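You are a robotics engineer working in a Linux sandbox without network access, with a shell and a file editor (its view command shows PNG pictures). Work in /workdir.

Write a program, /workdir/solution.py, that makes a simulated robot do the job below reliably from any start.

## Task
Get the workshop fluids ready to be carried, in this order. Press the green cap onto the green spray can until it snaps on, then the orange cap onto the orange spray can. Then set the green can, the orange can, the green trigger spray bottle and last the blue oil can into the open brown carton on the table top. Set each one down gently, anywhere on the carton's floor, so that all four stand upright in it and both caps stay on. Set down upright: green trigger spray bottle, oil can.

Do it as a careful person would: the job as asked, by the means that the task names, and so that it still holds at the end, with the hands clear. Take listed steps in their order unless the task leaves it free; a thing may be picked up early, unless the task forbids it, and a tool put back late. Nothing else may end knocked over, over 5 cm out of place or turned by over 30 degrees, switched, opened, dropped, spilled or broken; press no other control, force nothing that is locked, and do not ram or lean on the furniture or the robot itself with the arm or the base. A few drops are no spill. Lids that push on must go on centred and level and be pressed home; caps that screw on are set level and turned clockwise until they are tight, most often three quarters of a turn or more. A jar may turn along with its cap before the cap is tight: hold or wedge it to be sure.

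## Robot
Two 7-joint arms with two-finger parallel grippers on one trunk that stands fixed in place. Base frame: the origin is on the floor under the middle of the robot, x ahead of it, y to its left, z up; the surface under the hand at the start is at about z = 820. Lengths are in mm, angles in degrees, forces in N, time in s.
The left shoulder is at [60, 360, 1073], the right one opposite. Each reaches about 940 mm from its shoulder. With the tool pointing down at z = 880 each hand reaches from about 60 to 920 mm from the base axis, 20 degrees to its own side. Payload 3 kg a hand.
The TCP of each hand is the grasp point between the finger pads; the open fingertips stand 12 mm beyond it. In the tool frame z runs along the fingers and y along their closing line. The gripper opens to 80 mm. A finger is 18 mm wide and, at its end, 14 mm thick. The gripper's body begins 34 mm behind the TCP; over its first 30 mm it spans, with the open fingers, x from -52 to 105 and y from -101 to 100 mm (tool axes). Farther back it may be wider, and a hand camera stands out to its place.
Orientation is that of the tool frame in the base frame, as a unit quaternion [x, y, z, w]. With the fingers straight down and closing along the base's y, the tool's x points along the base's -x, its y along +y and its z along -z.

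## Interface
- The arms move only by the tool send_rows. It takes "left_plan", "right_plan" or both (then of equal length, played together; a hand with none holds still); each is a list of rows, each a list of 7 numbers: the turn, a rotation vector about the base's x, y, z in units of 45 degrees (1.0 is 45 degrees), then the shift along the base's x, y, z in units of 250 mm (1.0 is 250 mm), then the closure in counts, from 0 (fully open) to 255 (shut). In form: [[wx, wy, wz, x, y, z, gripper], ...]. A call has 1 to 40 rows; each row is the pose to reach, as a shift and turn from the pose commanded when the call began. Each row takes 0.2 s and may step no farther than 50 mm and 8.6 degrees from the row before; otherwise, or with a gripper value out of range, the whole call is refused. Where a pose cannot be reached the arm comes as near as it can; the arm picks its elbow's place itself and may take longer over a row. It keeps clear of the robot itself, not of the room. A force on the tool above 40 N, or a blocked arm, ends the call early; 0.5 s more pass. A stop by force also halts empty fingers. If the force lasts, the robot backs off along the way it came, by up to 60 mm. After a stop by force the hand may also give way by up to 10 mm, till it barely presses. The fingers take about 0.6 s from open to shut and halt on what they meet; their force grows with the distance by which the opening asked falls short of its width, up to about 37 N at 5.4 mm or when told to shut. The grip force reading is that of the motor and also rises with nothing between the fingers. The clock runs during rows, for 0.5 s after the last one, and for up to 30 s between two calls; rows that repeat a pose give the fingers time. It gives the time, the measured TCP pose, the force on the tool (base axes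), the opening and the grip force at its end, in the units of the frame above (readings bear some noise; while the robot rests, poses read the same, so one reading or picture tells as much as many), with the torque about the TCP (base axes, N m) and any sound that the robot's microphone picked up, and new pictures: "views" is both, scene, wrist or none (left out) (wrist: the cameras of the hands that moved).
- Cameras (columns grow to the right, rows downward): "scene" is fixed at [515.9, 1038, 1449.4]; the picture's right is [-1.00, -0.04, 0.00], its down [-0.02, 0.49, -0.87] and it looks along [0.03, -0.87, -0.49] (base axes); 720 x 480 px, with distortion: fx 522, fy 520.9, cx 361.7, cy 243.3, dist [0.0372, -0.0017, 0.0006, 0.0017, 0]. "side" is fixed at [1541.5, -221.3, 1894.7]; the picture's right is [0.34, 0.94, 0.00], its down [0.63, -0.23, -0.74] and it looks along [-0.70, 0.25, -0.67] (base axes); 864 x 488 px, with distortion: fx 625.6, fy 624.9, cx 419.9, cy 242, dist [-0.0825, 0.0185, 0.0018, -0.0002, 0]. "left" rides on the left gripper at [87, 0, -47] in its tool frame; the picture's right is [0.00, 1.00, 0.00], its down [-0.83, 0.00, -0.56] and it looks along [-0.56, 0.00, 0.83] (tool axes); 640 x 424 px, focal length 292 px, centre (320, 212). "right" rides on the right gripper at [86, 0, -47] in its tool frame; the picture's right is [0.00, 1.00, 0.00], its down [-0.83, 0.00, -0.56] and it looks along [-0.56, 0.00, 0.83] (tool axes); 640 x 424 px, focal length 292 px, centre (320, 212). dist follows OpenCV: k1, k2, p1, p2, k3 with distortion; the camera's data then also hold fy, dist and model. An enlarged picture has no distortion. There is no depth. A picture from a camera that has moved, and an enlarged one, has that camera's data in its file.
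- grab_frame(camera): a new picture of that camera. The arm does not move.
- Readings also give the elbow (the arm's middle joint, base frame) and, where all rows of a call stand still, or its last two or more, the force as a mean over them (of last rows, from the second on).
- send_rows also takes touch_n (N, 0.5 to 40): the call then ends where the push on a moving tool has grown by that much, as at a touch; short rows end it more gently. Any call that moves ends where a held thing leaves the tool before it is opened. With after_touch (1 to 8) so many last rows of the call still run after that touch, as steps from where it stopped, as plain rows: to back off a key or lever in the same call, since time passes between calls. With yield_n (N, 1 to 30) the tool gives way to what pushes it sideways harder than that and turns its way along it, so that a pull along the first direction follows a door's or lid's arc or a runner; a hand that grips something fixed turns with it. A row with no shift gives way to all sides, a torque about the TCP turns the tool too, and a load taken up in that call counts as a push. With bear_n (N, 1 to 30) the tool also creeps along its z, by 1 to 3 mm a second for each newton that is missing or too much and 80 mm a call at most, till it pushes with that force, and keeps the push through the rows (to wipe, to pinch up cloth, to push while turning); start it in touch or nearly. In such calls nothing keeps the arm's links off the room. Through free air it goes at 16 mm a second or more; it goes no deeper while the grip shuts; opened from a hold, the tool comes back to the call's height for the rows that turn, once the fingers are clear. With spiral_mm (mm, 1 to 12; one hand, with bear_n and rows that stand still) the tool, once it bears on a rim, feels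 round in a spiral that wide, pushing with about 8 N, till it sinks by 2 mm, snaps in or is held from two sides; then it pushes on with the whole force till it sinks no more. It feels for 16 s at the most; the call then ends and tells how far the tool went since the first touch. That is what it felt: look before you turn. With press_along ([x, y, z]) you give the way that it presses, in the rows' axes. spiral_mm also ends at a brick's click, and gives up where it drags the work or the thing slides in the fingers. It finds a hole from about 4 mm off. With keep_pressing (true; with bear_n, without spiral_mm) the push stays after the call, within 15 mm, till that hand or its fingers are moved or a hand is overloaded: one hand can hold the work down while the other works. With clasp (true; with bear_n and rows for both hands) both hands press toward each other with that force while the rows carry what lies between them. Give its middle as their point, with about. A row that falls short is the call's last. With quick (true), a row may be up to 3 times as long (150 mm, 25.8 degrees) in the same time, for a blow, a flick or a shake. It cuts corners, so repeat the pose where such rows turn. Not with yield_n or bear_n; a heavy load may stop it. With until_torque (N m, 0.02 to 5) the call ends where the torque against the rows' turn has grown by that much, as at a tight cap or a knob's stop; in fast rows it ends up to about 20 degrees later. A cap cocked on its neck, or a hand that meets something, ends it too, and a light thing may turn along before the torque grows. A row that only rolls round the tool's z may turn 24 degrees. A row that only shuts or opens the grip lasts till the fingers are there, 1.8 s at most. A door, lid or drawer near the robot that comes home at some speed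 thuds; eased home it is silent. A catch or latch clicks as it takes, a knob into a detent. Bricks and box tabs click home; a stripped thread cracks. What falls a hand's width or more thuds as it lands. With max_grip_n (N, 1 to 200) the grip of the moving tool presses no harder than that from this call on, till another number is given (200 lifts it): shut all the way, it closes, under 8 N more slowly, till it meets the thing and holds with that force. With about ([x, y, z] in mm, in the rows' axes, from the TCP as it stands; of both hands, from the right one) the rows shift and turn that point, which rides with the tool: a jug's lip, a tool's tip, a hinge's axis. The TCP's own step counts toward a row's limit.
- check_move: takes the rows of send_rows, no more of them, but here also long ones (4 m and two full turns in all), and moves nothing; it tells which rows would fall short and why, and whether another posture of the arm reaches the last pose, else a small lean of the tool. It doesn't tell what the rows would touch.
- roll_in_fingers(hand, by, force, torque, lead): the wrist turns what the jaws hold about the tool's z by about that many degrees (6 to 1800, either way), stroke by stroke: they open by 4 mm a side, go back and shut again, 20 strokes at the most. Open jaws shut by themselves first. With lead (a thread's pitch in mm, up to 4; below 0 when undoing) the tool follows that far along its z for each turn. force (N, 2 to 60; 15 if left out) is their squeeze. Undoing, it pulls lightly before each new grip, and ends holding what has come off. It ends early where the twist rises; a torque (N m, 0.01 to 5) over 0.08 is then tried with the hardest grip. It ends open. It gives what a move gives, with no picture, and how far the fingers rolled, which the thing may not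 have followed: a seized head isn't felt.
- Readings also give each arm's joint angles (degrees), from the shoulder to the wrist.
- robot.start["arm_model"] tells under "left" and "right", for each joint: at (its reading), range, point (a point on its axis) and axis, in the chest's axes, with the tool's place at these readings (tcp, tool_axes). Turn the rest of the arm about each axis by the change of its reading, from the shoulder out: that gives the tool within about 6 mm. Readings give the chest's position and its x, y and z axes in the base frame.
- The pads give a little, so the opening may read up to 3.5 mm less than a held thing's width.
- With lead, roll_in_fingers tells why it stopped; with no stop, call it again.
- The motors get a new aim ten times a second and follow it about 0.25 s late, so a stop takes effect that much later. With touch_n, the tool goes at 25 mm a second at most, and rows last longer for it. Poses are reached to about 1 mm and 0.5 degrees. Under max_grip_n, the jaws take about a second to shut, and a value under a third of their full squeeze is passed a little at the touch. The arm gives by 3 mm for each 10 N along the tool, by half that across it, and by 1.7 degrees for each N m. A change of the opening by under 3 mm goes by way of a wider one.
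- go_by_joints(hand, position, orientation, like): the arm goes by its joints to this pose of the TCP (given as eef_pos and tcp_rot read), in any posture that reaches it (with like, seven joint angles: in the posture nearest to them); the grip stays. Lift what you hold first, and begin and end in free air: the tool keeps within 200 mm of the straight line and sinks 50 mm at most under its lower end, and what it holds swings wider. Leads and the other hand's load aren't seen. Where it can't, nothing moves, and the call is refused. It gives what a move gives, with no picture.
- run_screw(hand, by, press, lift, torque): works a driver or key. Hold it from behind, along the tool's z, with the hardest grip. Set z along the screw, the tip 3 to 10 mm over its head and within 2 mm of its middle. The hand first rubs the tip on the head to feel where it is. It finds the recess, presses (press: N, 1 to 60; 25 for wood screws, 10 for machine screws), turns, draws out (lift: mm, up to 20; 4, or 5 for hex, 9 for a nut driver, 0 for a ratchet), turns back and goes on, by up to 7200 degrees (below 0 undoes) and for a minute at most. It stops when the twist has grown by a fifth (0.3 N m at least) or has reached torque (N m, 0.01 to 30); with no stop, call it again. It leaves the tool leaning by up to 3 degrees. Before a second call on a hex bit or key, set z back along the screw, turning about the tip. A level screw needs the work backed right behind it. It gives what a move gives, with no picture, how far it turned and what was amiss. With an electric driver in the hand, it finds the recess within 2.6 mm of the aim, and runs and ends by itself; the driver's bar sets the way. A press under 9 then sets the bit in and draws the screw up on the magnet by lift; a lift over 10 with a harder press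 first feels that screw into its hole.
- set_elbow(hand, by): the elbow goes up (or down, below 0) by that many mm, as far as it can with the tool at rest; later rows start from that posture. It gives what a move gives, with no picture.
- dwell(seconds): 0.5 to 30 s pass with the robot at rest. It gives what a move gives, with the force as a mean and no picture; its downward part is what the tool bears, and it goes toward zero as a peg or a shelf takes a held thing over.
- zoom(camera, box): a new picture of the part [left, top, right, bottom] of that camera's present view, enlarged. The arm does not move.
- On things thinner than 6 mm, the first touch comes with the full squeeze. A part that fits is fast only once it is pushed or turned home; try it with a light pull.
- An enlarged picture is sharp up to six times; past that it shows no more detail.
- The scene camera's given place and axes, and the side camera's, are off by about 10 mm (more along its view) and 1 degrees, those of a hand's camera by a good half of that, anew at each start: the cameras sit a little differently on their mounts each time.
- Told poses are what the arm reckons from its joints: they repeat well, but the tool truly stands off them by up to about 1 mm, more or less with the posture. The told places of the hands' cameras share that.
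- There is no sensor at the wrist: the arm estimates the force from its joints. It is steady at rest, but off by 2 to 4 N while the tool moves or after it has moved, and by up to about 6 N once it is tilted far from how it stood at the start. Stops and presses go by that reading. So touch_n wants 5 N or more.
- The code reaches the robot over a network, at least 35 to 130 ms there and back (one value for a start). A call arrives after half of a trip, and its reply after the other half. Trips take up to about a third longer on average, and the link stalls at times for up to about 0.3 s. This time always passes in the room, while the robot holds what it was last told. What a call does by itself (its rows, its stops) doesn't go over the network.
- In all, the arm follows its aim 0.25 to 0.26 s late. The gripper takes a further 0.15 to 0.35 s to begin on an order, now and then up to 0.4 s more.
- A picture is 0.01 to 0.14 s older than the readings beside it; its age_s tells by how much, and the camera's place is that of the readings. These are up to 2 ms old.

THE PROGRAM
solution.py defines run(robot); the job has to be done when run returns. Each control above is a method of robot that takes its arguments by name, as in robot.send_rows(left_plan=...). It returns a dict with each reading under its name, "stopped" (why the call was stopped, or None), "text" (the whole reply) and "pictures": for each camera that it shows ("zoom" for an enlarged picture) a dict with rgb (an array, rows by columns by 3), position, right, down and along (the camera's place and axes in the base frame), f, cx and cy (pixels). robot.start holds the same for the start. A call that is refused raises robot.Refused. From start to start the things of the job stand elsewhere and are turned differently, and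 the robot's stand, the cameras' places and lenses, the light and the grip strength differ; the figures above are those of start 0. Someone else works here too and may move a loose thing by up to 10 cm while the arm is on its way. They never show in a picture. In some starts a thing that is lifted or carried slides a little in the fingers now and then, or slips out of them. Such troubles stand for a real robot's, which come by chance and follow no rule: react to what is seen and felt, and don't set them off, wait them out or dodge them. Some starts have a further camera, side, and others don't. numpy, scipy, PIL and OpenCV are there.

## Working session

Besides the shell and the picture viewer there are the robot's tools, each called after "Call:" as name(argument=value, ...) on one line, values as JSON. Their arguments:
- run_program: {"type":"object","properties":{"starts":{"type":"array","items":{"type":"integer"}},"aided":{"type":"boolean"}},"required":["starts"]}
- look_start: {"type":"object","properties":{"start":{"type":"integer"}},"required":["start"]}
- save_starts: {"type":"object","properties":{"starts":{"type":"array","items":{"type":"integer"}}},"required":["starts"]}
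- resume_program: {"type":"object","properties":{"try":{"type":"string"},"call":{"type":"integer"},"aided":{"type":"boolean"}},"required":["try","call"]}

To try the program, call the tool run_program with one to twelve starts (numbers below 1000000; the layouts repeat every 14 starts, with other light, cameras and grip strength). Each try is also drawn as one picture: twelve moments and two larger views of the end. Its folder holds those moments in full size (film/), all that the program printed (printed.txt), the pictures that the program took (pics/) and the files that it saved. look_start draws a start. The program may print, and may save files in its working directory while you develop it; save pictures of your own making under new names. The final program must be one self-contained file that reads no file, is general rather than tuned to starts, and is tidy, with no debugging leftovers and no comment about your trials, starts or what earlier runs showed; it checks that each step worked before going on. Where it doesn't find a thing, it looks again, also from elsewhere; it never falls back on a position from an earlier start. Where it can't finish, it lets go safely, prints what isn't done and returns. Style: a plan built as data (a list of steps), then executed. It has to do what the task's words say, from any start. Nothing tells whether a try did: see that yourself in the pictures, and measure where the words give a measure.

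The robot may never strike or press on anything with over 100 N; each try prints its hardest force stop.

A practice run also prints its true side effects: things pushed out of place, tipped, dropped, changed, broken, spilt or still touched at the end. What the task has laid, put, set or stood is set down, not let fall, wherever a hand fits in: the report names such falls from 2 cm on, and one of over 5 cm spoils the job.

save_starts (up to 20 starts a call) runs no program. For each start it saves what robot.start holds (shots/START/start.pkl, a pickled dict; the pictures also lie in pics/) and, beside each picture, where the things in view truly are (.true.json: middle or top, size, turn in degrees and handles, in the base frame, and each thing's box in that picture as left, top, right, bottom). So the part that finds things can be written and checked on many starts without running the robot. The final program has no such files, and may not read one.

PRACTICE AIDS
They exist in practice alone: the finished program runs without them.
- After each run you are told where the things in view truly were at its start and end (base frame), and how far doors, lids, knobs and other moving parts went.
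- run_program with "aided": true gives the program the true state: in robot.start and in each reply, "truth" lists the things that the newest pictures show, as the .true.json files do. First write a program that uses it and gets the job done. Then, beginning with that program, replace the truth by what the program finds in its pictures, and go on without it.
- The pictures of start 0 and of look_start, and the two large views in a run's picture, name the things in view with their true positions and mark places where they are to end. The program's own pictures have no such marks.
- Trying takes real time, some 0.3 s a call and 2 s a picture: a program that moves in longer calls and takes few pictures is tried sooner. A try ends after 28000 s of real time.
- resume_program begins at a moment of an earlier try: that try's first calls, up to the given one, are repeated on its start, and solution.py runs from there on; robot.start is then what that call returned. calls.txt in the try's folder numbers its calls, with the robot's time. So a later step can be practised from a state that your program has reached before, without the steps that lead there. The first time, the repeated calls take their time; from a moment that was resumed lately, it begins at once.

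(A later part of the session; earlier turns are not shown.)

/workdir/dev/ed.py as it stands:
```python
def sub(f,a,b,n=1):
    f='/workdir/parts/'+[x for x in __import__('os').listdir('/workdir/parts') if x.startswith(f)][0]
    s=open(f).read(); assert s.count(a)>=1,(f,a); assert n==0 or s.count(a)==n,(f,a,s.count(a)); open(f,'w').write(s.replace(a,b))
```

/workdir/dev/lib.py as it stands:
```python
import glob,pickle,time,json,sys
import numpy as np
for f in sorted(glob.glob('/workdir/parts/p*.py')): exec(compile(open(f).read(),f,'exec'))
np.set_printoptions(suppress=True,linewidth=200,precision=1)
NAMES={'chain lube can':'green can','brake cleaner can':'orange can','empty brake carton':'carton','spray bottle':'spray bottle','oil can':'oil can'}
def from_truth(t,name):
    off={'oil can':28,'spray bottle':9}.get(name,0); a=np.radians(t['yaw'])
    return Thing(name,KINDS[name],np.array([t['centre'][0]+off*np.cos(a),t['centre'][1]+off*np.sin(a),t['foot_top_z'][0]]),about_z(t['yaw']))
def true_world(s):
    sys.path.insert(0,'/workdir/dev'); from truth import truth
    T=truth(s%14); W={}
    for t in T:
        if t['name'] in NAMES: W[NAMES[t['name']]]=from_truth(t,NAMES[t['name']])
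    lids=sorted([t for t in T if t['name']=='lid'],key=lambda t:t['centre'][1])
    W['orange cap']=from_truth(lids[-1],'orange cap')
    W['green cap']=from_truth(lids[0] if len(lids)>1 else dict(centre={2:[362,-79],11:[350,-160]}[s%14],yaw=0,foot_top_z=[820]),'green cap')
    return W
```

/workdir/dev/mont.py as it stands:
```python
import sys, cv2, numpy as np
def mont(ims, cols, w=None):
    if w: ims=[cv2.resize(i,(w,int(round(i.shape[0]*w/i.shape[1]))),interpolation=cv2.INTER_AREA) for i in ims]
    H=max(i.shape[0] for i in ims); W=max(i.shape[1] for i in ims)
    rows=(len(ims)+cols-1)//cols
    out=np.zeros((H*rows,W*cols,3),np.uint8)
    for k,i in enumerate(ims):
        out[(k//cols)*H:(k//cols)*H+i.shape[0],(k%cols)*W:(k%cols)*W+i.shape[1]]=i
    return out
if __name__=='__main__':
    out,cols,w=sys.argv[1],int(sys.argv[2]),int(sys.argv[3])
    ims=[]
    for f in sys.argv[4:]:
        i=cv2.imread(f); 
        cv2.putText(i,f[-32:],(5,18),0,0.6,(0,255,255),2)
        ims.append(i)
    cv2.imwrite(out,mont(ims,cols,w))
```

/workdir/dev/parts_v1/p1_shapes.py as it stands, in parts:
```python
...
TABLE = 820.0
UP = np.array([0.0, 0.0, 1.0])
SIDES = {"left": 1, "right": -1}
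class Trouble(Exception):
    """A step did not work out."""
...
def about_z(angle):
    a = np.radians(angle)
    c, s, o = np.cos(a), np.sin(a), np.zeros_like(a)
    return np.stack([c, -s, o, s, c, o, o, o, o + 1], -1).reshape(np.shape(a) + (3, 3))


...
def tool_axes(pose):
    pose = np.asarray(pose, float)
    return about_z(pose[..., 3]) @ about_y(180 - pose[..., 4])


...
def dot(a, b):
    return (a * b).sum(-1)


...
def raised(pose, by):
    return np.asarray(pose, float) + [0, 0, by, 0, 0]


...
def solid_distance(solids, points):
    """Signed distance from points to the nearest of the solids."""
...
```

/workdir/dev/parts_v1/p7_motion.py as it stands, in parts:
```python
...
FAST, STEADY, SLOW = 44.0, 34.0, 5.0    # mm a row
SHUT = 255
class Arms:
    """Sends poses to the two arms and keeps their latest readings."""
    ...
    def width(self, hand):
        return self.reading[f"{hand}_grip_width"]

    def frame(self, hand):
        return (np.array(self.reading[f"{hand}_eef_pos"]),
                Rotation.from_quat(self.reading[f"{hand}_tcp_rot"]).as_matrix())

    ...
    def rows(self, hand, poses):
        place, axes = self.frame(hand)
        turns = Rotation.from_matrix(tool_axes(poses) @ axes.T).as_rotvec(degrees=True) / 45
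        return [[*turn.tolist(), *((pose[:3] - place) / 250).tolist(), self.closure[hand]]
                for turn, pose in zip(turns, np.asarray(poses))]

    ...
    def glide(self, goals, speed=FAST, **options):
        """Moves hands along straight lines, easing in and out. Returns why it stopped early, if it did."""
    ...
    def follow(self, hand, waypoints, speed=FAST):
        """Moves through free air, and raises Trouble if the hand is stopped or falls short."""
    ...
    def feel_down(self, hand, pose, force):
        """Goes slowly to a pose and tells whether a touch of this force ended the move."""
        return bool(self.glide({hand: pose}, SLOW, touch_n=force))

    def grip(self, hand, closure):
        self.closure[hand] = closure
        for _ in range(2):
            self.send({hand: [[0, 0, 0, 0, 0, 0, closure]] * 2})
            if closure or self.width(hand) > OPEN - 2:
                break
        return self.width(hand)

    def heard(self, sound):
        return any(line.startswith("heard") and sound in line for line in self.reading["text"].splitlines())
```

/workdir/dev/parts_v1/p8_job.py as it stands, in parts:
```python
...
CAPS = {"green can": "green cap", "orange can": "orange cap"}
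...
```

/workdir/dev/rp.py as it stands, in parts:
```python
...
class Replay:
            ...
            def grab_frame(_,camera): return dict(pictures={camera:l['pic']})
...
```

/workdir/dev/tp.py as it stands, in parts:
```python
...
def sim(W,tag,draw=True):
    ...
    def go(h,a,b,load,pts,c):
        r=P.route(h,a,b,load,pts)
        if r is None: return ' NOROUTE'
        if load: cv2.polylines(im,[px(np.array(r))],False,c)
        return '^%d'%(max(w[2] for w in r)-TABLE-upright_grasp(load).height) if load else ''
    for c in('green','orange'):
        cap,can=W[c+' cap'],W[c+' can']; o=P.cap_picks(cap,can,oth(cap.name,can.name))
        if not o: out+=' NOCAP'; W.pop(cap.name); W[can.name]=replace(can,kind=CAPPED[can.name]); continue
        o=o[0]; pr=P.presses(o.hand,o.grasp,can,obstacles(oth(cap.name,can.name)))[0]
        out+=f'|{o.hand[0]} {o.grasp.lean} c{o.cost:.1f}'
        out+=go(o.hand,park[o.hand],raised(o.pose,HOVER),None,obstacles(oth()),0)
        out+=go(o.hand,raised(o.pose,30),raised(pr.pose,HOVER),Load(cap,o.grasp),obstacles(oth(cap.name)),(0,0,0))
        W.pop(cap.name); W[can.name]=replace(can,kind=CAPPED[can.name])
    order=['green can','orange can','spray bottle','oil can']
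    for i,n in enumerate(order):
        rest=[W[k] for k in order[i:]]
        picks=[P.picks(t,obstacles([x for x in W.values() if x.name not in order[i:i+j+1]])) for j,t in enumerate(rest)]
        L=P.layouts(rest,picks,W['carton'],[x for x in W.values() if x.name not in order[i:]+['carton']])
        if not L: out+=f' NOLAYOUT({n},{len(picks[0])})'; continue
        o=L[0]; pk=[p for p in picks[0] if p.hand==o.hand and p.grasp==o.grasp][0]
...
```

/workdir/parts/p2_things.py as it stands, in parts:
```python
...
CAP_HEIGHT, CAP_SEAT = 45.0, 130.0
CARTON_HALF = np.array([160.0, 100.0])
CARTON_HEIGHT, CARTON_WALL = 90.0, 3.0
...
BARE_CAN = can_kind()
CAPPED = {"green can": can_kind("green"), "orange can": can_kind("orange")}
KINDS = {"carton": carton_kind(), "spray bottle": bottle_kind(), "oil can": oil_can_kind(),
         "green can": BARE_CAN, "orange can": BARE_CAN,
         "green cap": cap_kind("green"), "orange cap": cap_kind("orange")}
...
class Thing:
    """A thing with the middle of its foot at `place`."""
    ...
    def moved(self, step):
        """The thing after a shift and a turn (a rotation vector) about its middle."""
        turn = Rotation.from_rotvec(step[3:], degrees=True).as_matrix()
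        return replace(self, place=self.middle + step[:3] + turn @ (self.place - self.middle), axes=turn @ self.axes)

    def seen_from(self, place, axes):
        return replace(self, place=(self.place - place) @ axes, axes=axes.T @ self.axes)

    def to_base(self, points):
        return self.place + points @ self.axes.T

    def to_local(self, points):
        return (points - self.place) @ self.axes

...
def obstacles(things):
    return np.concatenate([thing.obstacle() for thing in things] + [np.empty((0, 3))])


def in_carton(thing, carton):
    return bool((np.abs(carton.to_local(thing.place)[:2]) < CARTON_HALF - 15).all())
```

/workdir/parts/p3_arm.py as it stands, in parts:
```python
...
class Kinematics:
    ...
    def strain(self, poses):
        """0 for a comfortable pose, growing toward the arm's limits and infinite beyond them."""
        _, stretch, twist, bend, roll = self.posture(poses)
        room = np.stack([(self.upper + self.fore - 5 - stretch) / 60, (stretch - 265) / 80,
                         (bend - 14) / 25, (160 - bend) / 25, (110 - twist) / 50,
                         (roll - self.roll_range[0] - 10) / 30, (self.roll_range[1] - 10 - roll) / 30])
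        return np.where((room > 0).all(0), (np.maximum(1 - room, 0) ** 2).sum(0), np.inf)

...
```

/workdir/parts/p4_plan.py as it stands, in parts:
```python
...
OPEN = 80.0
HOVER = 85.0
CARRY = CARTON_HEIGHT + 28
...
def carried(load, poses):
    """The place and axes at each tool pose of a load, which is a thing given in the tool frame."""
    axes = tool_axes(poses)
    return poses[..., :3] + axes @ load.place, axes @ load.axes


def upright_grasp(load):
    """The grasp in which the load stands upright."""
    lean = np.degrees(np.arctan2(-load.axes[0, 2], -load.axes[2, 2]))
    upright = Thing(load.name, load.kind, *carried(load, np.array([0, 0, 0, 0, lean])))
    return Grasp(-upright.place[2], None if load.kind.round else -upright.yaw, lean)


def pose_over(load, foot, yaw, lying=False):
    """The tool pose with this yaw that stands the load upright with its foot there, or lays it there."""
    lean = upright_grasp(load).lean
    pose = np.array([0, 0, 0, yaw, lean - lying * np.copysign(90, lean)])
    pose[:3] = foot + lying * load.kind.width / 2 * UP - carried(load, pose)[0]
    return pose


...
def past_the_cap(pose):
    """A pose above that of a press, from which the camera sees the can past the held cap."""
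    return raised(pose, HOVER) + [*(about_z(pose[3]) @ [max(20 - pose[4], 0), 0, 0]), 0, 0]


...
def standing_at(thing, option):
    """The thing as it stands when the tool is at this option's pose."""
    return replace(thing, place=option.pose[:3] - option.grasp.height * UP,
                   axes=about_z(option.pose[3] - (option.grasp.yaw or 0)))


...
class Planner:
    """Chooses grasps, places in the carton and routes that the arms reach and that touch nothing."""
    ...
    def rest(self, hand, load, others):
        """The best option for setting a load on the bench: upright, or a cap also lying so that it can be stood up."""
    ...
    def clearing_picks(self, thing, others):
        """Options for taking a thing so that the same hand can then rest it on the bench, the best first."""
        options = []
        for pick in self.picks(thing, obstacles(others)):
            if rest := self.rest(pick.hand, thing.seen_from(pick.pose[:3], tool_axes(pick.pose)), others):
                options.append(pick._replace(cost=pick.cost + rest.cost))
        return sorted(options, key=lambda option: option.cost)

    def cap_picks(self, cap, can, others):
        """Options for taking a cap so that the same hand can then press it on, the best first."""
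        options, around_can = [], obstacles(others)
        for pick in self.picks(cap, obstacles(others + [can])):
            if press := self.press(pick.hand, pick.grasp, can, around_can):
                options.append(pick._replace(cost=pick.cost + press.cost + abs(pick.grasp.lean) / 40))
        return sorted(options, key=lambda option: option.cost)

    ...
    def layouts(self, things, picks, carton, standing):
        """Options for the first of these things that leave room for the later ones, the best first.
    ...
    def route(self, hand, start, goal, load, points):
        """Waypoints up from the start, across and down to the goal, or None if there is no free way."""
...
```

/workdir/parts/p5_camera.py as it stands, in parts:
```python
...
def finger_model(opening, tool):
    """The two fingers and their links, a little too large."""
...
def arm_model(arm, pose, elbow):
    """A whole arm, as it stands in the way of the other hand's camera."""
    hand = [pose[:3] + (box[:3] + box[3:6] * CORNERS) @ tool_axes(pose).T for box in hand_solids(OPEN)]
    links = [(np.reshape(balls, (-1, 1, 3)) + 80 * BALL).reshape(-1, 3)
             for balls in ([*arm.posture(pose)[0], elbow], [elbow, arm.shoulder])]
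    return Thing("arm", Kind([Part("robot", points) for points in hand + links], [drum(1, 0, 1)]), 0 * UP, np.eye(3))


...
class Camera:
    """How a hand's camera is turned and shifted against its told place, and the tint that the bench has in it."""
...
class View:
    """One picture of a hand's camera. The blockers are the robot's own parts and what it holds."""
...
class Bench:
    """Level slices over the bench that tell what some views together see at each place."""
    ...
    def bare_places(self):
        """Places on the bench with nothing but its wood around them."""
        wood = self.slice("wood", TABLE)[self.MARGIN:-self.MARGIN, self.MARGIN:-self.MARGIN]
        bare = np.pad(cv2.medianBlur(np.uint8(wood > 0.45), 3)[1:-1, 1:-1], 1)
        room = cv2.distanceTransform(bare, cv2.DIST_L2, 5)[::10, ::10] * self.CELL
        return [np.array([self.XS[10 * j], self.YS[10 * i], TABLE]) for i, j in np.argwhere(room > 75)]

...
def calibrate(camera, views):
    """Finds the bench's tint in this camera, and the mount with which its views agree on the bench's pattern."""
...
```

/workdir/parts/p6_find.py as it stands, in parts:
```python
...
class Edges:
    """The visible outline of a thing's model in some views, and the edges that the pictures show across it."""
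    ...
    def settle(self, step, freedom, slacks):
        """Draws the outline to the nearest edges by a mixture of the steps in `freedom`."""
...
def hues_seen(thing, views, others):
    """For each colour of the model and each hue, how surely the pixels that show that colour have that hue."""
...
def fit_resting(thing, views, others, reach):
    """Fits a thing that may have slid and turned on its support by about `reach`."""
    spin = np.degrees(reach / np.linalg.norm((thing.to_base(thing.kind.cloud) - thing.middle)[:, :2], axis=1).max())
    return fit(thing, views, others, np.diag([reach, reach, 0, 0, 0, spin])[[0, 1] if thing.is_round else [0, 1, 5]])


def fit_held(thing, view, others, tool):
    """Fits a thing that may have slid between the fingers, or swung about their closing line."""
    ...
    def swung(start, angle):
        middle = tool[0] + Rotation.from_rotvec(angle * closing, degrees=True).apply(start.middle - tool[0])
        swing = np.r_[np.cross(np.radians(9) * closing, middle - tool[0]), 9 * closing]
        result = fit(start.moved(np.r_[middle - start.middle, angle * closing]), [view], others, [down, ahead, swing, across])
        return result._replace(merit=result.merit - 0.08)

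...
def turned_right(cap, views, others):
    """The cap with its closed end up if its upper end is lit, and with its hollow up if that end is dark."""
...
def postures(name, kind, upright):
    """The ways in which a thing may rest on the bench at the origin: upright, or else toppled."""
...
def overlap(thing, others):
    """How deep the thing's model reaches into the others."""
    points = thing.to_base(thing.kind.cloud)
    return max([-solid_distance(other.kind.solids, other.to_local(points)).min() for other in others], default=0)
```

```bash
cd /workdir; cat > parts/p8_scene.py <<'E'
# ---------------------------------------------------------------- keeping track of the things

FOUND = 0.36       # the least merit of a thing in several views from afar
CONFIRMED = 0.42   # the same in a view from close by


def other_hand(hand):
    return "right" if hand == "left" else "left"


class Scene:
    """What is known of the things: those that rest somewhere, and the one in a hand."""

    def __init__(self, robot, arms):
        self.robot, self.arms = robot, arms
        self.cameras = {hand: Camera() for hand in SIDES}
        self.things = {}
        self.holder, self.load = None, None
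        self.snapped, self.packed = set(), set()
        self.doubted = set()

    def others(self, *names):
        return [thing for name, thing in self.things.items() if name not in names]

    def held(self):
        place, axes = self.arms.frame(self.holder)
        return replace(self.load, place=place + axes @ self.load.place, axes=axes @ self.load.axes)

    def hold(self, hand, thing):
        self.holder, self.load = hand, thing.seen_from(*self.arms.frame(hand))
        self.things.pop(thing.name, None)
        self.packed.discard(thing.name)

    def release(self):
        self.holder, self.load = None, None

    def look(self, hand):
        arms, other = self.arms, other_hand(hand)
        blockers = [finger_model(arms.width(hand), arms.frame(hand)),
                    arm_model(arms.planner.arms[other], arms.pose(other), arms.reading[f"{other}_elbow"])]
        if self.load:
            blockers.append(self.held())
        return View(self.robot.grab_frame(camera=hand)["pictures"][hand], self.cameras[hand], blockers)

    def find(self, name, kind, bench, found):
        """Seeks a thing where it was and at the likeliest places that the things found so far leave free."""
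        views, others = bench.views, list({**self.things, **found}.values())

        def fits(guesses):
            results = (fit_resting(guess, views, others, 10) for guess in guesses)
            return [result for result in results
                    if result.merit > FOUND and result.size > 100 and overlap(result.thing, found.values()) < 12]

        def search(upright):
            guesses = bench.guesses(postures(name, kind, upright), 4)
            results = fits(replace(guess, place=guess.place + CARTON_WALL * UP)
                           if "carton" in found and in_carton(guess.middle, found["carton"]) else guess for guess in guesses)
            return [result for result in results if kind is not BARE_CAN or label_of(result.thing, views, others) == name]

        if name in self.things:
            unmoved = fits([replace(self.things[name], kind=kind)])
        else:
            unmoved = []
        results = unmoved + search(True)
        if self.things and not unmoved and name != "carton":
            results += search(False)
            results += fits(Thing(name, kind, self.things[can].place + CAP_SEAT * UP, np.eye(3))
                            for can in set(self.things) - self.snapped if CAPS.get(can) == name)
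        if results:
            thing = max(results, key=lambda result: result.merit).thing
            found[name] = turned_right(thing, views, others) if name in CAPS.values() and thing.is_round else thing
        return bool(results)

    def locate(self, bench):
        """Finds all things anew, and returns the names of those that are not found."""
        found = {}
        missing = [name for name in ("carton", "spray bottle", "oil can") if not self.find(name, KINDS[name], bench, found)]
        for can, cap in CAPS.items():
            if can in self.snapped and self.find(can, CAPPED[can], bench, found):
                continue
            apart = dict(found)
            lost = [name for name in (cap, can) if not self.find(name, KINDS[name], bench, apart)]
            if not lost:
                self.snapped.discard(can)
            if can not in self.snapped:
                found = apart
            missing += lost
        self.things.update(found)
        return missing

    def confirm(self, name, views, if_in_sight=False):
        """Corrects the place of a thing, and raises Trouble if it or one of its neighbours has been moved."""
        thing, others = self.things[name], self.others(name)
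        if if_in_sight and len(Edges(thing, views, others, 1).pixel) < 45:
            return
        result = fit_resting(thing, views, others, 10)
        for guess in Bench(views).guesses(postures(name, thing.kind, thing.is_upright), 2, thing.middle):
            rival = fit_resting(replace(guess, place=guess.place + (thing.bottom - guess.bottom) * UP), views, others, 10)
            if (rival.merit > max(result.merit + 0.06, CONFIRMED) and rival.size > result.size / 2
                    and overlap(rival.thing, others) < 12 and np.linalg.norm(rival.thing.place - result.thing.place) > 8):
                self.things[name] = rival.thing
                raise Trouble(f"the {name} is not where it was")
        if result.merit < CONFIRMED:
            raise Trouble(f"the {name} is not where it was")
        self.things[name] = result.thing
        for other in others:
            result = fit_resting(other, views, self.others(other.name), 6)
            if result.merit < 0.27 and result.size > 80 and other.name not in self.doubted:
                self.doubted.add(other.name)
                raise Trouble(f"the {other.name} is not where it was")

    def refit_load(self, view):
        """Corrects how the load sits in the fingers, and tells whether it was seen and has not swung."""
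        before = self.held()
        result = fit_held(before, view, self.others(), self.arms.frame(self.holder))
        if result.merit < 0.35:
            return False
        self.hold(self.holder, result.thing)
        return dot(before.axes[:, 2], result.thing.axes[:, 2]) > np.cos(np.radians(6))

    def confirm_load(self, view):
        if not self.refit_load(view):
            raise Trouble(f"the {self.load.name} does not sit in the fingers as it did")
E
rm parts/p8_job.py; cat > parts/p9_job.py <<'E'
# ---------------------------------------------------------------- the job

# Poses of the left hand; the right hand takes their mirror images.
PARK = (400, 470, 1250, -50, 18)
SURVEY = [[(590, 200, 1230, -15, -24), (620, 230, 1280, 60, -20), (450, 330, 1300, 0, -15),
           (600, 420, 1280, -80, -15), (680, 300, 1220, -165, -5)],
          [(760, 230, 1200, -30, -10), (560, 560, 1220, 10, -10), (380, 420, 1250, 30, -35)]]
ROUNDS = 24
PATIENCE = 5    # how often the same trouble may come

Step = namedtuple("Step", "words action is_done name")


def mirrored(pose, hand):
    return np.array(pose, float) * [1, SIDES[hand], 1, SIDES[hand], 1]


class Job:
    """Carries out a plan. After any trouble it frees its hands, surveys the bench and goes on with what is left."""

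    def __init__(self, robot):
        self.planner = Planner(robot.start)
        self.arms = Arms(robot, self.planner)
        self.scene = Scene(robot, self.arms)
        self.aim = None
        self.left = []

    def execute(self, plan):
        self.left, troubles = list(plan), []
        for _ in range(ROUNDS):
            try:
                self.free_hands()
                self.survey()
                self.left = [step for step in plan if not step.is_done(self, step.name)]
                if not self.left:
                    break
                if not any(self.move_aside(thing) for thing in self.scene.others() if not thing.is_upright):
                    self.work()
            except Trouble as trouble:
                print("trouble:", trouble)
                troubles.append(str(trouble))
                self.planner.setbacks += [self.aim.pose] if self.aim else []
                self.aim = None
                if troubles.count(str(trouble)) == PATIENCE:
                    break
        for ending in (self.free_hands, self.lower_and_open, self.free_hands, self.park):
            try:
                ending()
            except Trouble as trouble:
                print("trouble:", trouble)
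        for step in self.left:
            print("not done:", step.words)

    def work(self):
        while self.left:
            step = self.left[0]
            step.action(self, step.name)
            print("done:", step.words)
            self.left.pop(0)
            self.scene.doubted.clear()

    # ---- looking around

    def survey(self):
        """Looks at the bench from more and more places till all things are found."""
        scene = self.scene
        if scene.things:
            self.park()
        views = [scene.look(hand) for hand in SIDES]
        for poses in SURVEY:
            for pose in poses:
                if stopped := self.arms.glide({hand: mirrored(pose, hand) for hand in SIDES}):
                    raise Trouble(f"the survey was stopped: {stopped}")
                views += [scene.look(hand) for hand in SIDES]
            for camera in () if scene.things else scene.cameras.values():
                calibrate(camera, [view for view in views if view.camera is camera])
            bench = Bench(views)
            missing = scene.locate(bench)
            if not missing:
                self.planner.bare_places = [place for place in bench.bare_places()
                                            if not in_carton(place, scene.things["carton"])]
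                return
        raise Trouble("cannot find the " + " and the ".join(missing))

    # ---- moving about

    def go(self, hand, goal):
        load = self.scene.load if hand == self.scene.holder else None
        way = self.planner.route(hand, self.arms.pose(hand), goal, load, obstacles(self.scene.others()))
        if way is None:
            raise Trouble(f"the {hand} hand has no free way")
        self.arms.follow(hand, way, STEADY if load else FAST)

    def park(self, hands=tuple(SIDES)):
        for hand in hands:
            if np.abs(self.arms.pose(hand) - mirrored(PARK, hand)).max() > 10:
                self.go(hand, mirrored(PARK, hand))

    def approach(self, option, pose):
        """Brings the hand to a pose above an option, with the other hand out of the way."""
        self.park([other_hand(option.hand)])
        self.aim = option
        self.go(option.hand, pose)

    def descend(self, hand, pose):
        """Goes down through what should be free air."""
        if self.arms.feel_down(hand, pose, 8):
            raise Trouble(f"the {hand} hand touched something on its way down")

    # ---- taking and letting go

    def take(self, planned, pick):
        scene, arms, hand, name = self.scene, self.arms, pick.hand, planned.name

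        def pose():
            thing = scene.things[name]
            turn = replace(thing, axes=thing.axes @ planned.axes.T).yaw
            return np.r_[thing.to_base(planned.to_local(pick.pose[:3])), pick.pose[3] + turn, pick.pose[4]]

        self.approach(pick, raised(pose(), HOVER))
        scene.confirm(name, [scene.look(hand)])
        arms.follow(hand, [raised(pose(), HOVER - 15)], 20)
        self.descend(hand, pose())
        scene.confirm(name, [scene.look(hand)], if_in_sight=True)
        if np.abs(pose() - arms.pose(hand)).max() > 3:
            self.descend(hand, pose())
        if abs(arms.grip(hand, SHUT) - planned.kind.width) > 6:
            raise Trouble(f"the {name} is not in the fingers as it should be")
        thing, (place, axes) = scene.things[name], arms.frame(hand)
        scene.hold(hand, replace(thing, place=thing.place + axes[:, 1] * dot(place - pose()[:3], axes[:, 1])))
        arms.follow(hand, [raised(arms.pose(hand), 30)], 12)

    def set_down(self, foot, yaw, lying=False):
        """Lowers the load from above this place till it is felt to rest, and returns it as it rests."""
        scene, arms, hand = self.scene, self.arms, self.scene.holder
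        pose = pose_over(scene.load, foot, yaw, lying)
        arms.follow(hand, [np.r_[pose[:2], arms.pose(hand)[2], pose[3:]]], 20)
        for force in (6, 9):
            touched = arms.feel_down(hand, raised(pose, -25), force)
            if arms.pose(hand)[2] < pose[2] + 6:
                break
        else:
            scene.refit_load(scene.look(hand))
        thing = scene.held()
        if not touched or thing.bottom > foot[2] + 15:
            raise Trouble(f"the {thing.name} does not come to rest")
        thing = thing if lying else replace(thing, axes=about_z(thing.yaw))
        return replace(thing, place=thing.place + (foot[2] - thing.bottom) * UP)

    def let_go(self, thing):
        """Opens the fingers, draws the hand away and checks that the thing rests as it should."""
        scene, arms, hand = self.scene, self.arms, self.scene.holder
        arms.grip(hand, 0)
        scene.release()
        scene.things[thing.name] = thing
        pose = arms.pose(hand)
        if abs(pose[4]) > 70:
            pose[:3] -= 40 * tool_axes(pose)[:, 2]
        arms.follow(hand, [pose, raised(pose, HOVER)], 20)
        scene.confirm(thing.name, [scene.look(hand)], if_in_sight=True)

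    # ---- putting things right

    def free_hands(self):
        """Lifts the hands out from among the things, and sets aside what they still hold."""
        scene, arms = self.scene, self.arms
        if scene.load and not arms.closure[scene.holder]:
            scene.release()
        for hand in SIDES:
            if hand != scene.holder and arms.width(hand) < OPEN - 5:
                arms.grip(hand, 0)
            pose = arms.pose(hand)
            lifts = np.arange(20, TABLE + (400 if hand == scene.holder else 320) - pose[2], 20)
            lifts = [lift for lift in lifts if lift < HOVER or np.isfinite(self.planner.arms[hand].strain(raised(pose, lift)))]
            if lifts:
                arms.glide({hand: raised(pose, lifts[-1])}, 20)
        if scene.load:
            self.set_aside()

    def set_aside(self):
        """Rests the load on a bare place of the bench."""
        scene = self.scene
        spot = self.planner.rest(scene.holder, scene.load, scene.others())
        if not spot:
            raise Trouble(f"there is no room for the {scene.load.name}")
        there = Thing(scene.load.name, scene.load.kind, *carried(scene.load, spot.pose))
        self.approach(spot, raised(spot.pose, HOVER))
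        scene.refit_load(scene.look(spot.hand))
        self.let_go(self.set_down(np.r_[there.place[:2], TABLE], spot.pose[3], not there.is_upright))

    def move_aside(self, thing):
        """Moves a thing to a bare place, turning it up if it has toppled. Tells whether there was a way to."""
        picks = self.planner.clearing_picks(thing, self.scene.others(thing.name))
        if picks:
            self.take(thing, picks[0])
            self.set_aside()
        return bool(picks)

    def choose(self, options, thing):
        """The best option for a thing. If there is none, it or a neighbour is moved out of the crowd for the next try."""
        if options:
            return options[0]
        gaps = {other.name: np.linalg.norm((other.middle - thing.middle)[:2])
                for other in self.scene.others("carton", *self.scene.packed)}
        crowd = [name for name in sorted(gaps, key=gaps.get) if gaps[name] < 200]
        if len(crowd) > 1:
            any(self.move_aside(self.scene.things[name]) for name in crowd)
        raise Trouble(f"no hand can bring the {thing.name} to its place")

    def lower_and_open(self):
        """The last resort with a load: it goes straight down till it touches."""
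        hand = self.scene.holder
        if hand:
            pose = self.arms.pose(hand)
            self.arms.feel_down(hand, raised(pose, TABLE - pose[2]), 8)
            self.arms.grip(hand, 0)

    # ---- the two kinds of step

    def is_capped(self, name):
        return name in self.scene.snapped

    def cap(self, name):
        scene, arms = self.scene, self.arms
        cap, can = scene.things[CAPS[name]], scene.things[name]
        picks = self.planner.cap_picks(cap, can, scene.others(cap.name, name)) if cap.is_upright and can.is_upright else []
        self.take(cap, self.choose(picks, cap if can.is_upright else can))
        hand = scene.holder
        press = self.planner.press(hand, upright_grasp(scene.load), can, obstacles(scene.others(name)))
        if not press:
            raise Trouble(f"the {name} is out of reach in this grasp")

        def seat(above):
            return pose_over(scene.load, scene.things[name].place + (CAP_SEAT + above) * UP, press.pose[3])

        self.approach(press, past_the_cap(seat(0)))
        for close in (False, True):
            view = scene.look(hand)
            scene.confirm_load(view)
            scene.confirm(name, [view], if_in_sight=close)
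            arms.settle(hand, seat(42))
        for force, depth in ((6, 15), (20, 30), (28, 40)):
            arms.feel_down(hand, seat(-depth), force)
            if arms.heard("snap"):
                scene.snapped.add(name)
                return self.let_go(replace(scene.things[name], kind=CAPPED[name]))
            if arms.pose(hand)[2] > seat(26)[2] and force > 6:
                break
        raise Trouble(f"the {cap.name} did not snap on")

    def is_packed(self, name):
        thing = self.scene.things[name]
        return name in self.scene.packed and thing.is_upright and in_carton(thing.place, self.scene.things["carton"])

    def pack(self, name):
        scene = self.scene
        names = [step.name for step in self.left if step.action is Job.pack]
        things, carton = [scene.things[one] for one in names], scene.things["carton"]
        picks = [self.planner.picks(thing, obstacles(scene.others(*names[:k + 1]))) if thing.is_upright else []
                 for k, thing in enumerate(things)]
        spot = self.choose(self.planner.layouts(things, picks, carton, scene.others("carton", *names)), things[0])
        self.take(things[0], next(pick for pick in picks[0] if pick[1:3] == spot[1:3]))
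        self.approach(spot, raised(spot.pose, CARRY))
        views = [scene.look(spot.hand), scene.look(other_hand(spot.hand))]
        scene.confirm_load(views[0])
        scene.confirm("carton", views)
        foot = scene.things["carton"].to_base(carton.to_local(standing_at(things[0], spot).place))
        thing = self.set_down(foot, spot.pose[3])
        scene.packed.add(name)
        self.let_go(thing)


PLAN = [
    Step("press the green cap onto the green can", Job.cap, Job.is_capped, "green can"),
    Step("press the orange cap onto the orange can", Job.cap, Job.is_capped, "orange can"),
    Step("set the green can into the carton", Job.pack, Job.is_packed, "green can"),
    Step("set the orange can into the carton", Job.pack, Job.is_packed, "orange can"),
    Step("set the spray bottle into the carton", Job.pack, Job.is_packed, "spray bottle"),
    Step("set the oil can into the carton", Job.pack, Job.is_packed, "oil can"),
]


def run(robot):
    Job(robot).execute(PLAN)
E
cd dev; python3 - <<'E'
from ed import sub
sub('p2','''def in_carton(thing, carton):
    return bool((np.abs(carton.to_local(thing.place)[:2]) < CARTON_HALF - 15).all())''','''def in_carton(place, carton):
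    return bool((np.abs(carton.to_local(place)[:2]) < CARTON_HALF - 15).all())''')
sub('p2','''    @property
    def is_round(self):''','''    @property
    def bottom(self):
        return self.to_base(self.kind.cloud)[:, 2].min()

    @property
    def is_round(self):''')
sub('p6','''def fit(thing, views, others, freedom):''','''def label_of(can, views, others):
    """The name of a bare can by the colour of its label, or None if that is not clear."""
    label = hues_seen(can, views, others).get("label")
    lead = label["green"].mean() - label["orange"].mean() if label else 0
    return None if abs(lead) < 0.012 else "green can" if lead > 0 else "orange can"


def fit(thing, views, others, freedom):''')
sub('p6','''    """How deep the thing's model reaches into the others."""
    points = thing.to_base(thing.kind.cloud)
    return max([-solid_distance(other.kind.solids, other.to_local(points)).min() for other in others], default=0)''','''    """How deep the thing's model reaches into the others, leaving out what sits on top of it."""
    points = thing.to_base(thing.kind.cloud)
    return max([-solid_distance(other.kind.solids, other.to_local(points)).min()
                for other in others if abs(other.bottom - thing.bottom) < 100], default=0)''')
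sub('p7','''        self.reading = self.robot.send_rows(**{f"{hand}_plan": plan for hand, plan in rows.items()}, **options)
        return self.reading["stopped"]
''','''        """Returns why the rows were stopped, if they were, and raises Trouble if shut fingers are empty."""
        try:
            self.reading = self.robot.send_rows(**{f"{hand}_plan": plan for hand, plan in rows.items()}, **options)
        except self.robot.Refused as refusal:
            raise Trouble(f"a move was refused: {refusal}") from refusal
        stopped = self.reading["stopped"]
        if "left the tool" in (stopped or ""):
            self.reading = self.robot.dwell(seconds=0.5)
        for hand in SIDES:
            if self.closure[hand] and self.width(hand) < 3:
                self.closure[hand] = 0
                raise Trouble(f"the {hand} hand has nothing in its fingers")
        return stopped
''')
sub('p7','self.closure = {hand: 0 if self.width(hand) > OPEN - 5 else SHUT for hand in SIDES}','self.closure = dict.fromkeys(SIDES, 0)')
E
sed -i "s/pr=P.presses(o.hand,o.grasp,can,obstacles(oth(cap.name,can.name)))\[0\]/pr=P.press(o.hand,o.grasp,can,obstacles(oth(cap.name,can.name)))/; s/raised(pr.pose,HOVER)/past_the_cap(pr.pose)/" tp.py; export OPENBLAS_NUM_THREADS=1; time python3 tp.py 2>&1 | cut -c1-200
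```

```text
0 |r 0 c0.2^215|l -34 c2.3^215|r 34 c0.7+1.0^121|l 15 c0.3+0.4^121|l -15 c0.4+0.7^120|l 30 c1.3+1.2^188 6s
1 |r 0 c0.8^215|l -28 c1.8^215|r 0 c0.0+0.0^121|l 0 c0.1+0.0^121|l 0 c0.0+0.6^263|r -30 c0.6+0.6^121 9s
2 |r -15 c1.2^215|l -28 c2.7^215|r -15 c0.3+0.3^120|l 0 c0.0+0.4^121|l 0 c0.1+0.8^121|l 30 c0.7+0.6^121 7s
3 |r 0 c1.1^215|l 0 c0.3^215|r 28 c0.5+0.6^121|l 15 c0.3+0.6^121|l 0 c0.2+0.4^121|r 30 c0.6+1.0^121 6s
4 |r 15 c1.1^215|l -34 c6.6^215|r 15 c0.3+0.8^121|l 15 c0.4+0.7^121|l 15 c0.3+0.3^121|l -38 c1.1+1.2^263 7s
5 |r 0 c0.1^215|l -28 c3.3^215|r 28 c0.6+0.8^121|l 34 c0.7+1.1^121|r 15 c1.0+0.8^263|l 30 c0.8+1.1^121 5s
6 |r -15 c1.1^215|l -28 c1.8^215|r 0 c0.0+0.4^121|l -15 c0.3+0.3^120|l 0 c0.1+0.0^121|r -30 c1.3+0.6^121 9s
7 |r 0 c0.1^215|l 15 c4.3^265|r 28 c0.6+0.7^121|l 15 c0.3+0.6^121|l 0 c0.2+0.3^121|r 30 c0.7+1.4^121 6s
8 |r -28 c1.8^215|l 28 c3.7^215|r 0 c0.0+0.0^121|l 0 c0.0+0.0^121|l 0 c0.0+0.5^263|r -30 c0.6+0.7^121 8s
9 |r 28 c2.2^215|l -15 c1.2^215|r 28 c0.5+0.8^121|l 28 c0.6+0.8^121|l -15 c0.3+0.8^120|l 30 c0.6+1.3^188 5s
10 |r 0 c0.5^215|l -28 c1.8^215|r 0 c0.0+0.0^121|l 0 c0.0+0.0^121|l 0 c0.1+0.4^263|r 30 c0.8+0.8^121 8s
11 |r 0 c3.4^215|l -34 c2.8^215|r 0 c0.5+0.1^121|l 15 c0.3+0.4^121|r 0 c0.6+0.2^188|r -30 c0.7+1.0^121 9s
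12 |r 28 c1.9^215|l 0 c0.0^215|r 34 c0.7+1.0^121|l 15 c0.3+0.4^121|r 15 c0.8+0.4^213|r 30 c0.6+1.1^121 6s
13 |r -15 c1.2^215|l 15 c3.3^265|r 28 c0.5+0.7^121|l 28 c0.6+0.6^121|l 0 c0.2+1.1^188|r -30 c2.0+1.0^121 5s
real	1m36.685s
user	1m36.362s
sys	0m0.146s
```

```bash
cd /workdir; ls; ls parts dev runs | head -120; wc -l parts/*; cat dev/build.sh; cat dev/spy.py
```

```text
dev
parts
pics
runs
shots
solution.py
start0
dev:
aided_job.py
base.py
build.sh
cache
cal0.py
data.py
e1.py
e2.py
e3.py
e4.py
e5.py
e6.py
e7.py
ed.py
lib.py
m1.png
m2.png
meas.py
meas2.py
mont.py
o1.txt
parts_v1
rp.py
showlog.py
spy.py
t1.py
t10.py
t11.py
t12.py
t13.py
t14.py
t15.py
t2.py
t3.py
t4.py
t5.py
t6.py
t7.py
t8.py
t9.py
tk.py
tp.py
truth.py

parts:
p1_shapes.py
p2_things.py
p3_arm.py
p4_plan.py
p5_camera.py
p6_find.py
p7_motion.py
p8_scene.py
p9_job.py

runs:
002_start3
003_start3
004_start3
005_start0
005_start2
006_start0
006_start3
007_start6
008_start14
008_start15
008_start16
008_start17
009_start18
009_start19
009_start20
009_start21
009_start22
009_start23
009_start24
009_start25
009_start26
009_start27
010_start0
010_start1
010_start3
010_start5
011_start15
011_start18
012_start28
012_start29
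012_start30
012_start31
012_start32
012_start33
012_start34
012_start35
013_start36
013_start37
013_start38
013_start39
013_start40
013_start41
013_start42
013_start43
013_start44
013_start45
013_start46
013_start47
  131 parts/p1_shapes.py
  232 parts/p2_things.py
   83 parts/p3_arm.py
  281 parts/p4_plan.py
  242 parts/p5_camera.py
  218 parts/p6_find.py
   97 parts/p7_motion.py
  123 parts/p8_scene.py
  284 parts/p9_job.py
 1691 total
#!/bin/bash
cd /workdir
python3 - "$@" <<'PY'
import glob,sys
s='\n\n'.join(open(f).read().rstrip('\n')+'\n' for f in sorted(glob.glob('parts/p*.py')))
for f in sys.argv[1:]: s+=open(f).read()
open('solution.py','w').write(s); compile(s,'s','exec'); print(s.count('\n'),'lines')
PY


# ---- development logger
_Job, _print = Job, print
def run(robot):
    import pickle, traceback, time
    trace, log, true = [], [], {}
    state = dict(last=robot.start)
    NAMES={'chain lube can':'green can','brake cleaner can':'orange can','empty brake carton':'carton','spray bottle':'spray bottle','oil can':'oil can','lid':'lid'}
    def note(r):
        lids=[]
        for t in r.get('truth') or []:
            n=NAMES.get(t['name'])
            if n=='lid': lids.append(t)
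            elif n: true[n]=t
        if lids: true['lids']=lids
    def say(*a):
        line=' '.join(map(str,a)); trace.append('## '+line)
        if not line.startswith('done'): _print(round(state['last']['clock']), line[:150])
    globals()['print']=say
    job=Job(robot); send=job.arms.send; look=job.scene.look
    def spy(rows,**o):
        r=send(rows,**o); l=state['last']=job.arms.reading; note(l); h=list(rows)[0]
        extra=[x for x in l['text'].split('\n') if not x.startswith(('left_','right_','clock','chest','left joints','right joints','stopped'))]
        trace.append(f"{l['clock']} {h[0]} {job.arms.pose(h).round(1).tolist()} F{l[h+'_contact_force']} w{l[h+'_grip_width']} {(r or '')[16:110]} {[e for e in extra if 'so far' not in e] or ''}")
        return r
    job.arms.send=spy
    grab=robot.grab_frame
    class R:
        def grab_frame(s,**k):
            r=grab(**k); note(r); state['pic']=r['pictures'][k['camera']]; return r
    job.scene.robot=R()
    def pack(t): return (t.name,t.kind is CAPPED.get(t.name),t.place,t.axes)
    def spy_look(h):
        v=look(h); sc=job.scene
        log.append(dict(cam=h,pic=state['pic'],true=dict(true),things=[pack(t) for t in sc.things.values()],held=sc.load and pack(sc.held()),snapped=set(sc.snapped),
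                        tag=traceback.extract_stack()[-2].name if traceback.extract_stack()[-2].name!='<listcomp>' else traceback.extract_stack()[-3].name,last={k:x for k,x in job.arms.reading.items() if k not in('pictures','arm_model')}))
        trace.append(f'look {len(log)-1} {h} {log[-1]["tag"]}'); return v
    job.scene.look=spy_look
    locate=job.scene.locate
    def spy_locate(views,*a):
        m=locate(views,*a); trace.append(f'locate {len(views)} missing {m} '+' '.join(f'{n}{t.place.round().astype(int).tolist()}y{t.yaw:.0f}t{t.tilt:.0f}' for n,t in job.scene.things.items())); return m
    job.scene.locate=spy_locate
    try: job.execute(PLAN)
    except Exception as e:
        _print('CRASH',traceback.format_exc()[-400:]); trace.append(traceback.format_exc())
    pickle.dump(dict(log=log,cams={h:(c.mount,c.bench) for h,c in job.scene.cameras.items()},start={k:x for k,x in robot.start.items() if k!='pictures'}),open('log.pkl','wb')); open('trace.txt','w').write('\n'.join(trace))
```

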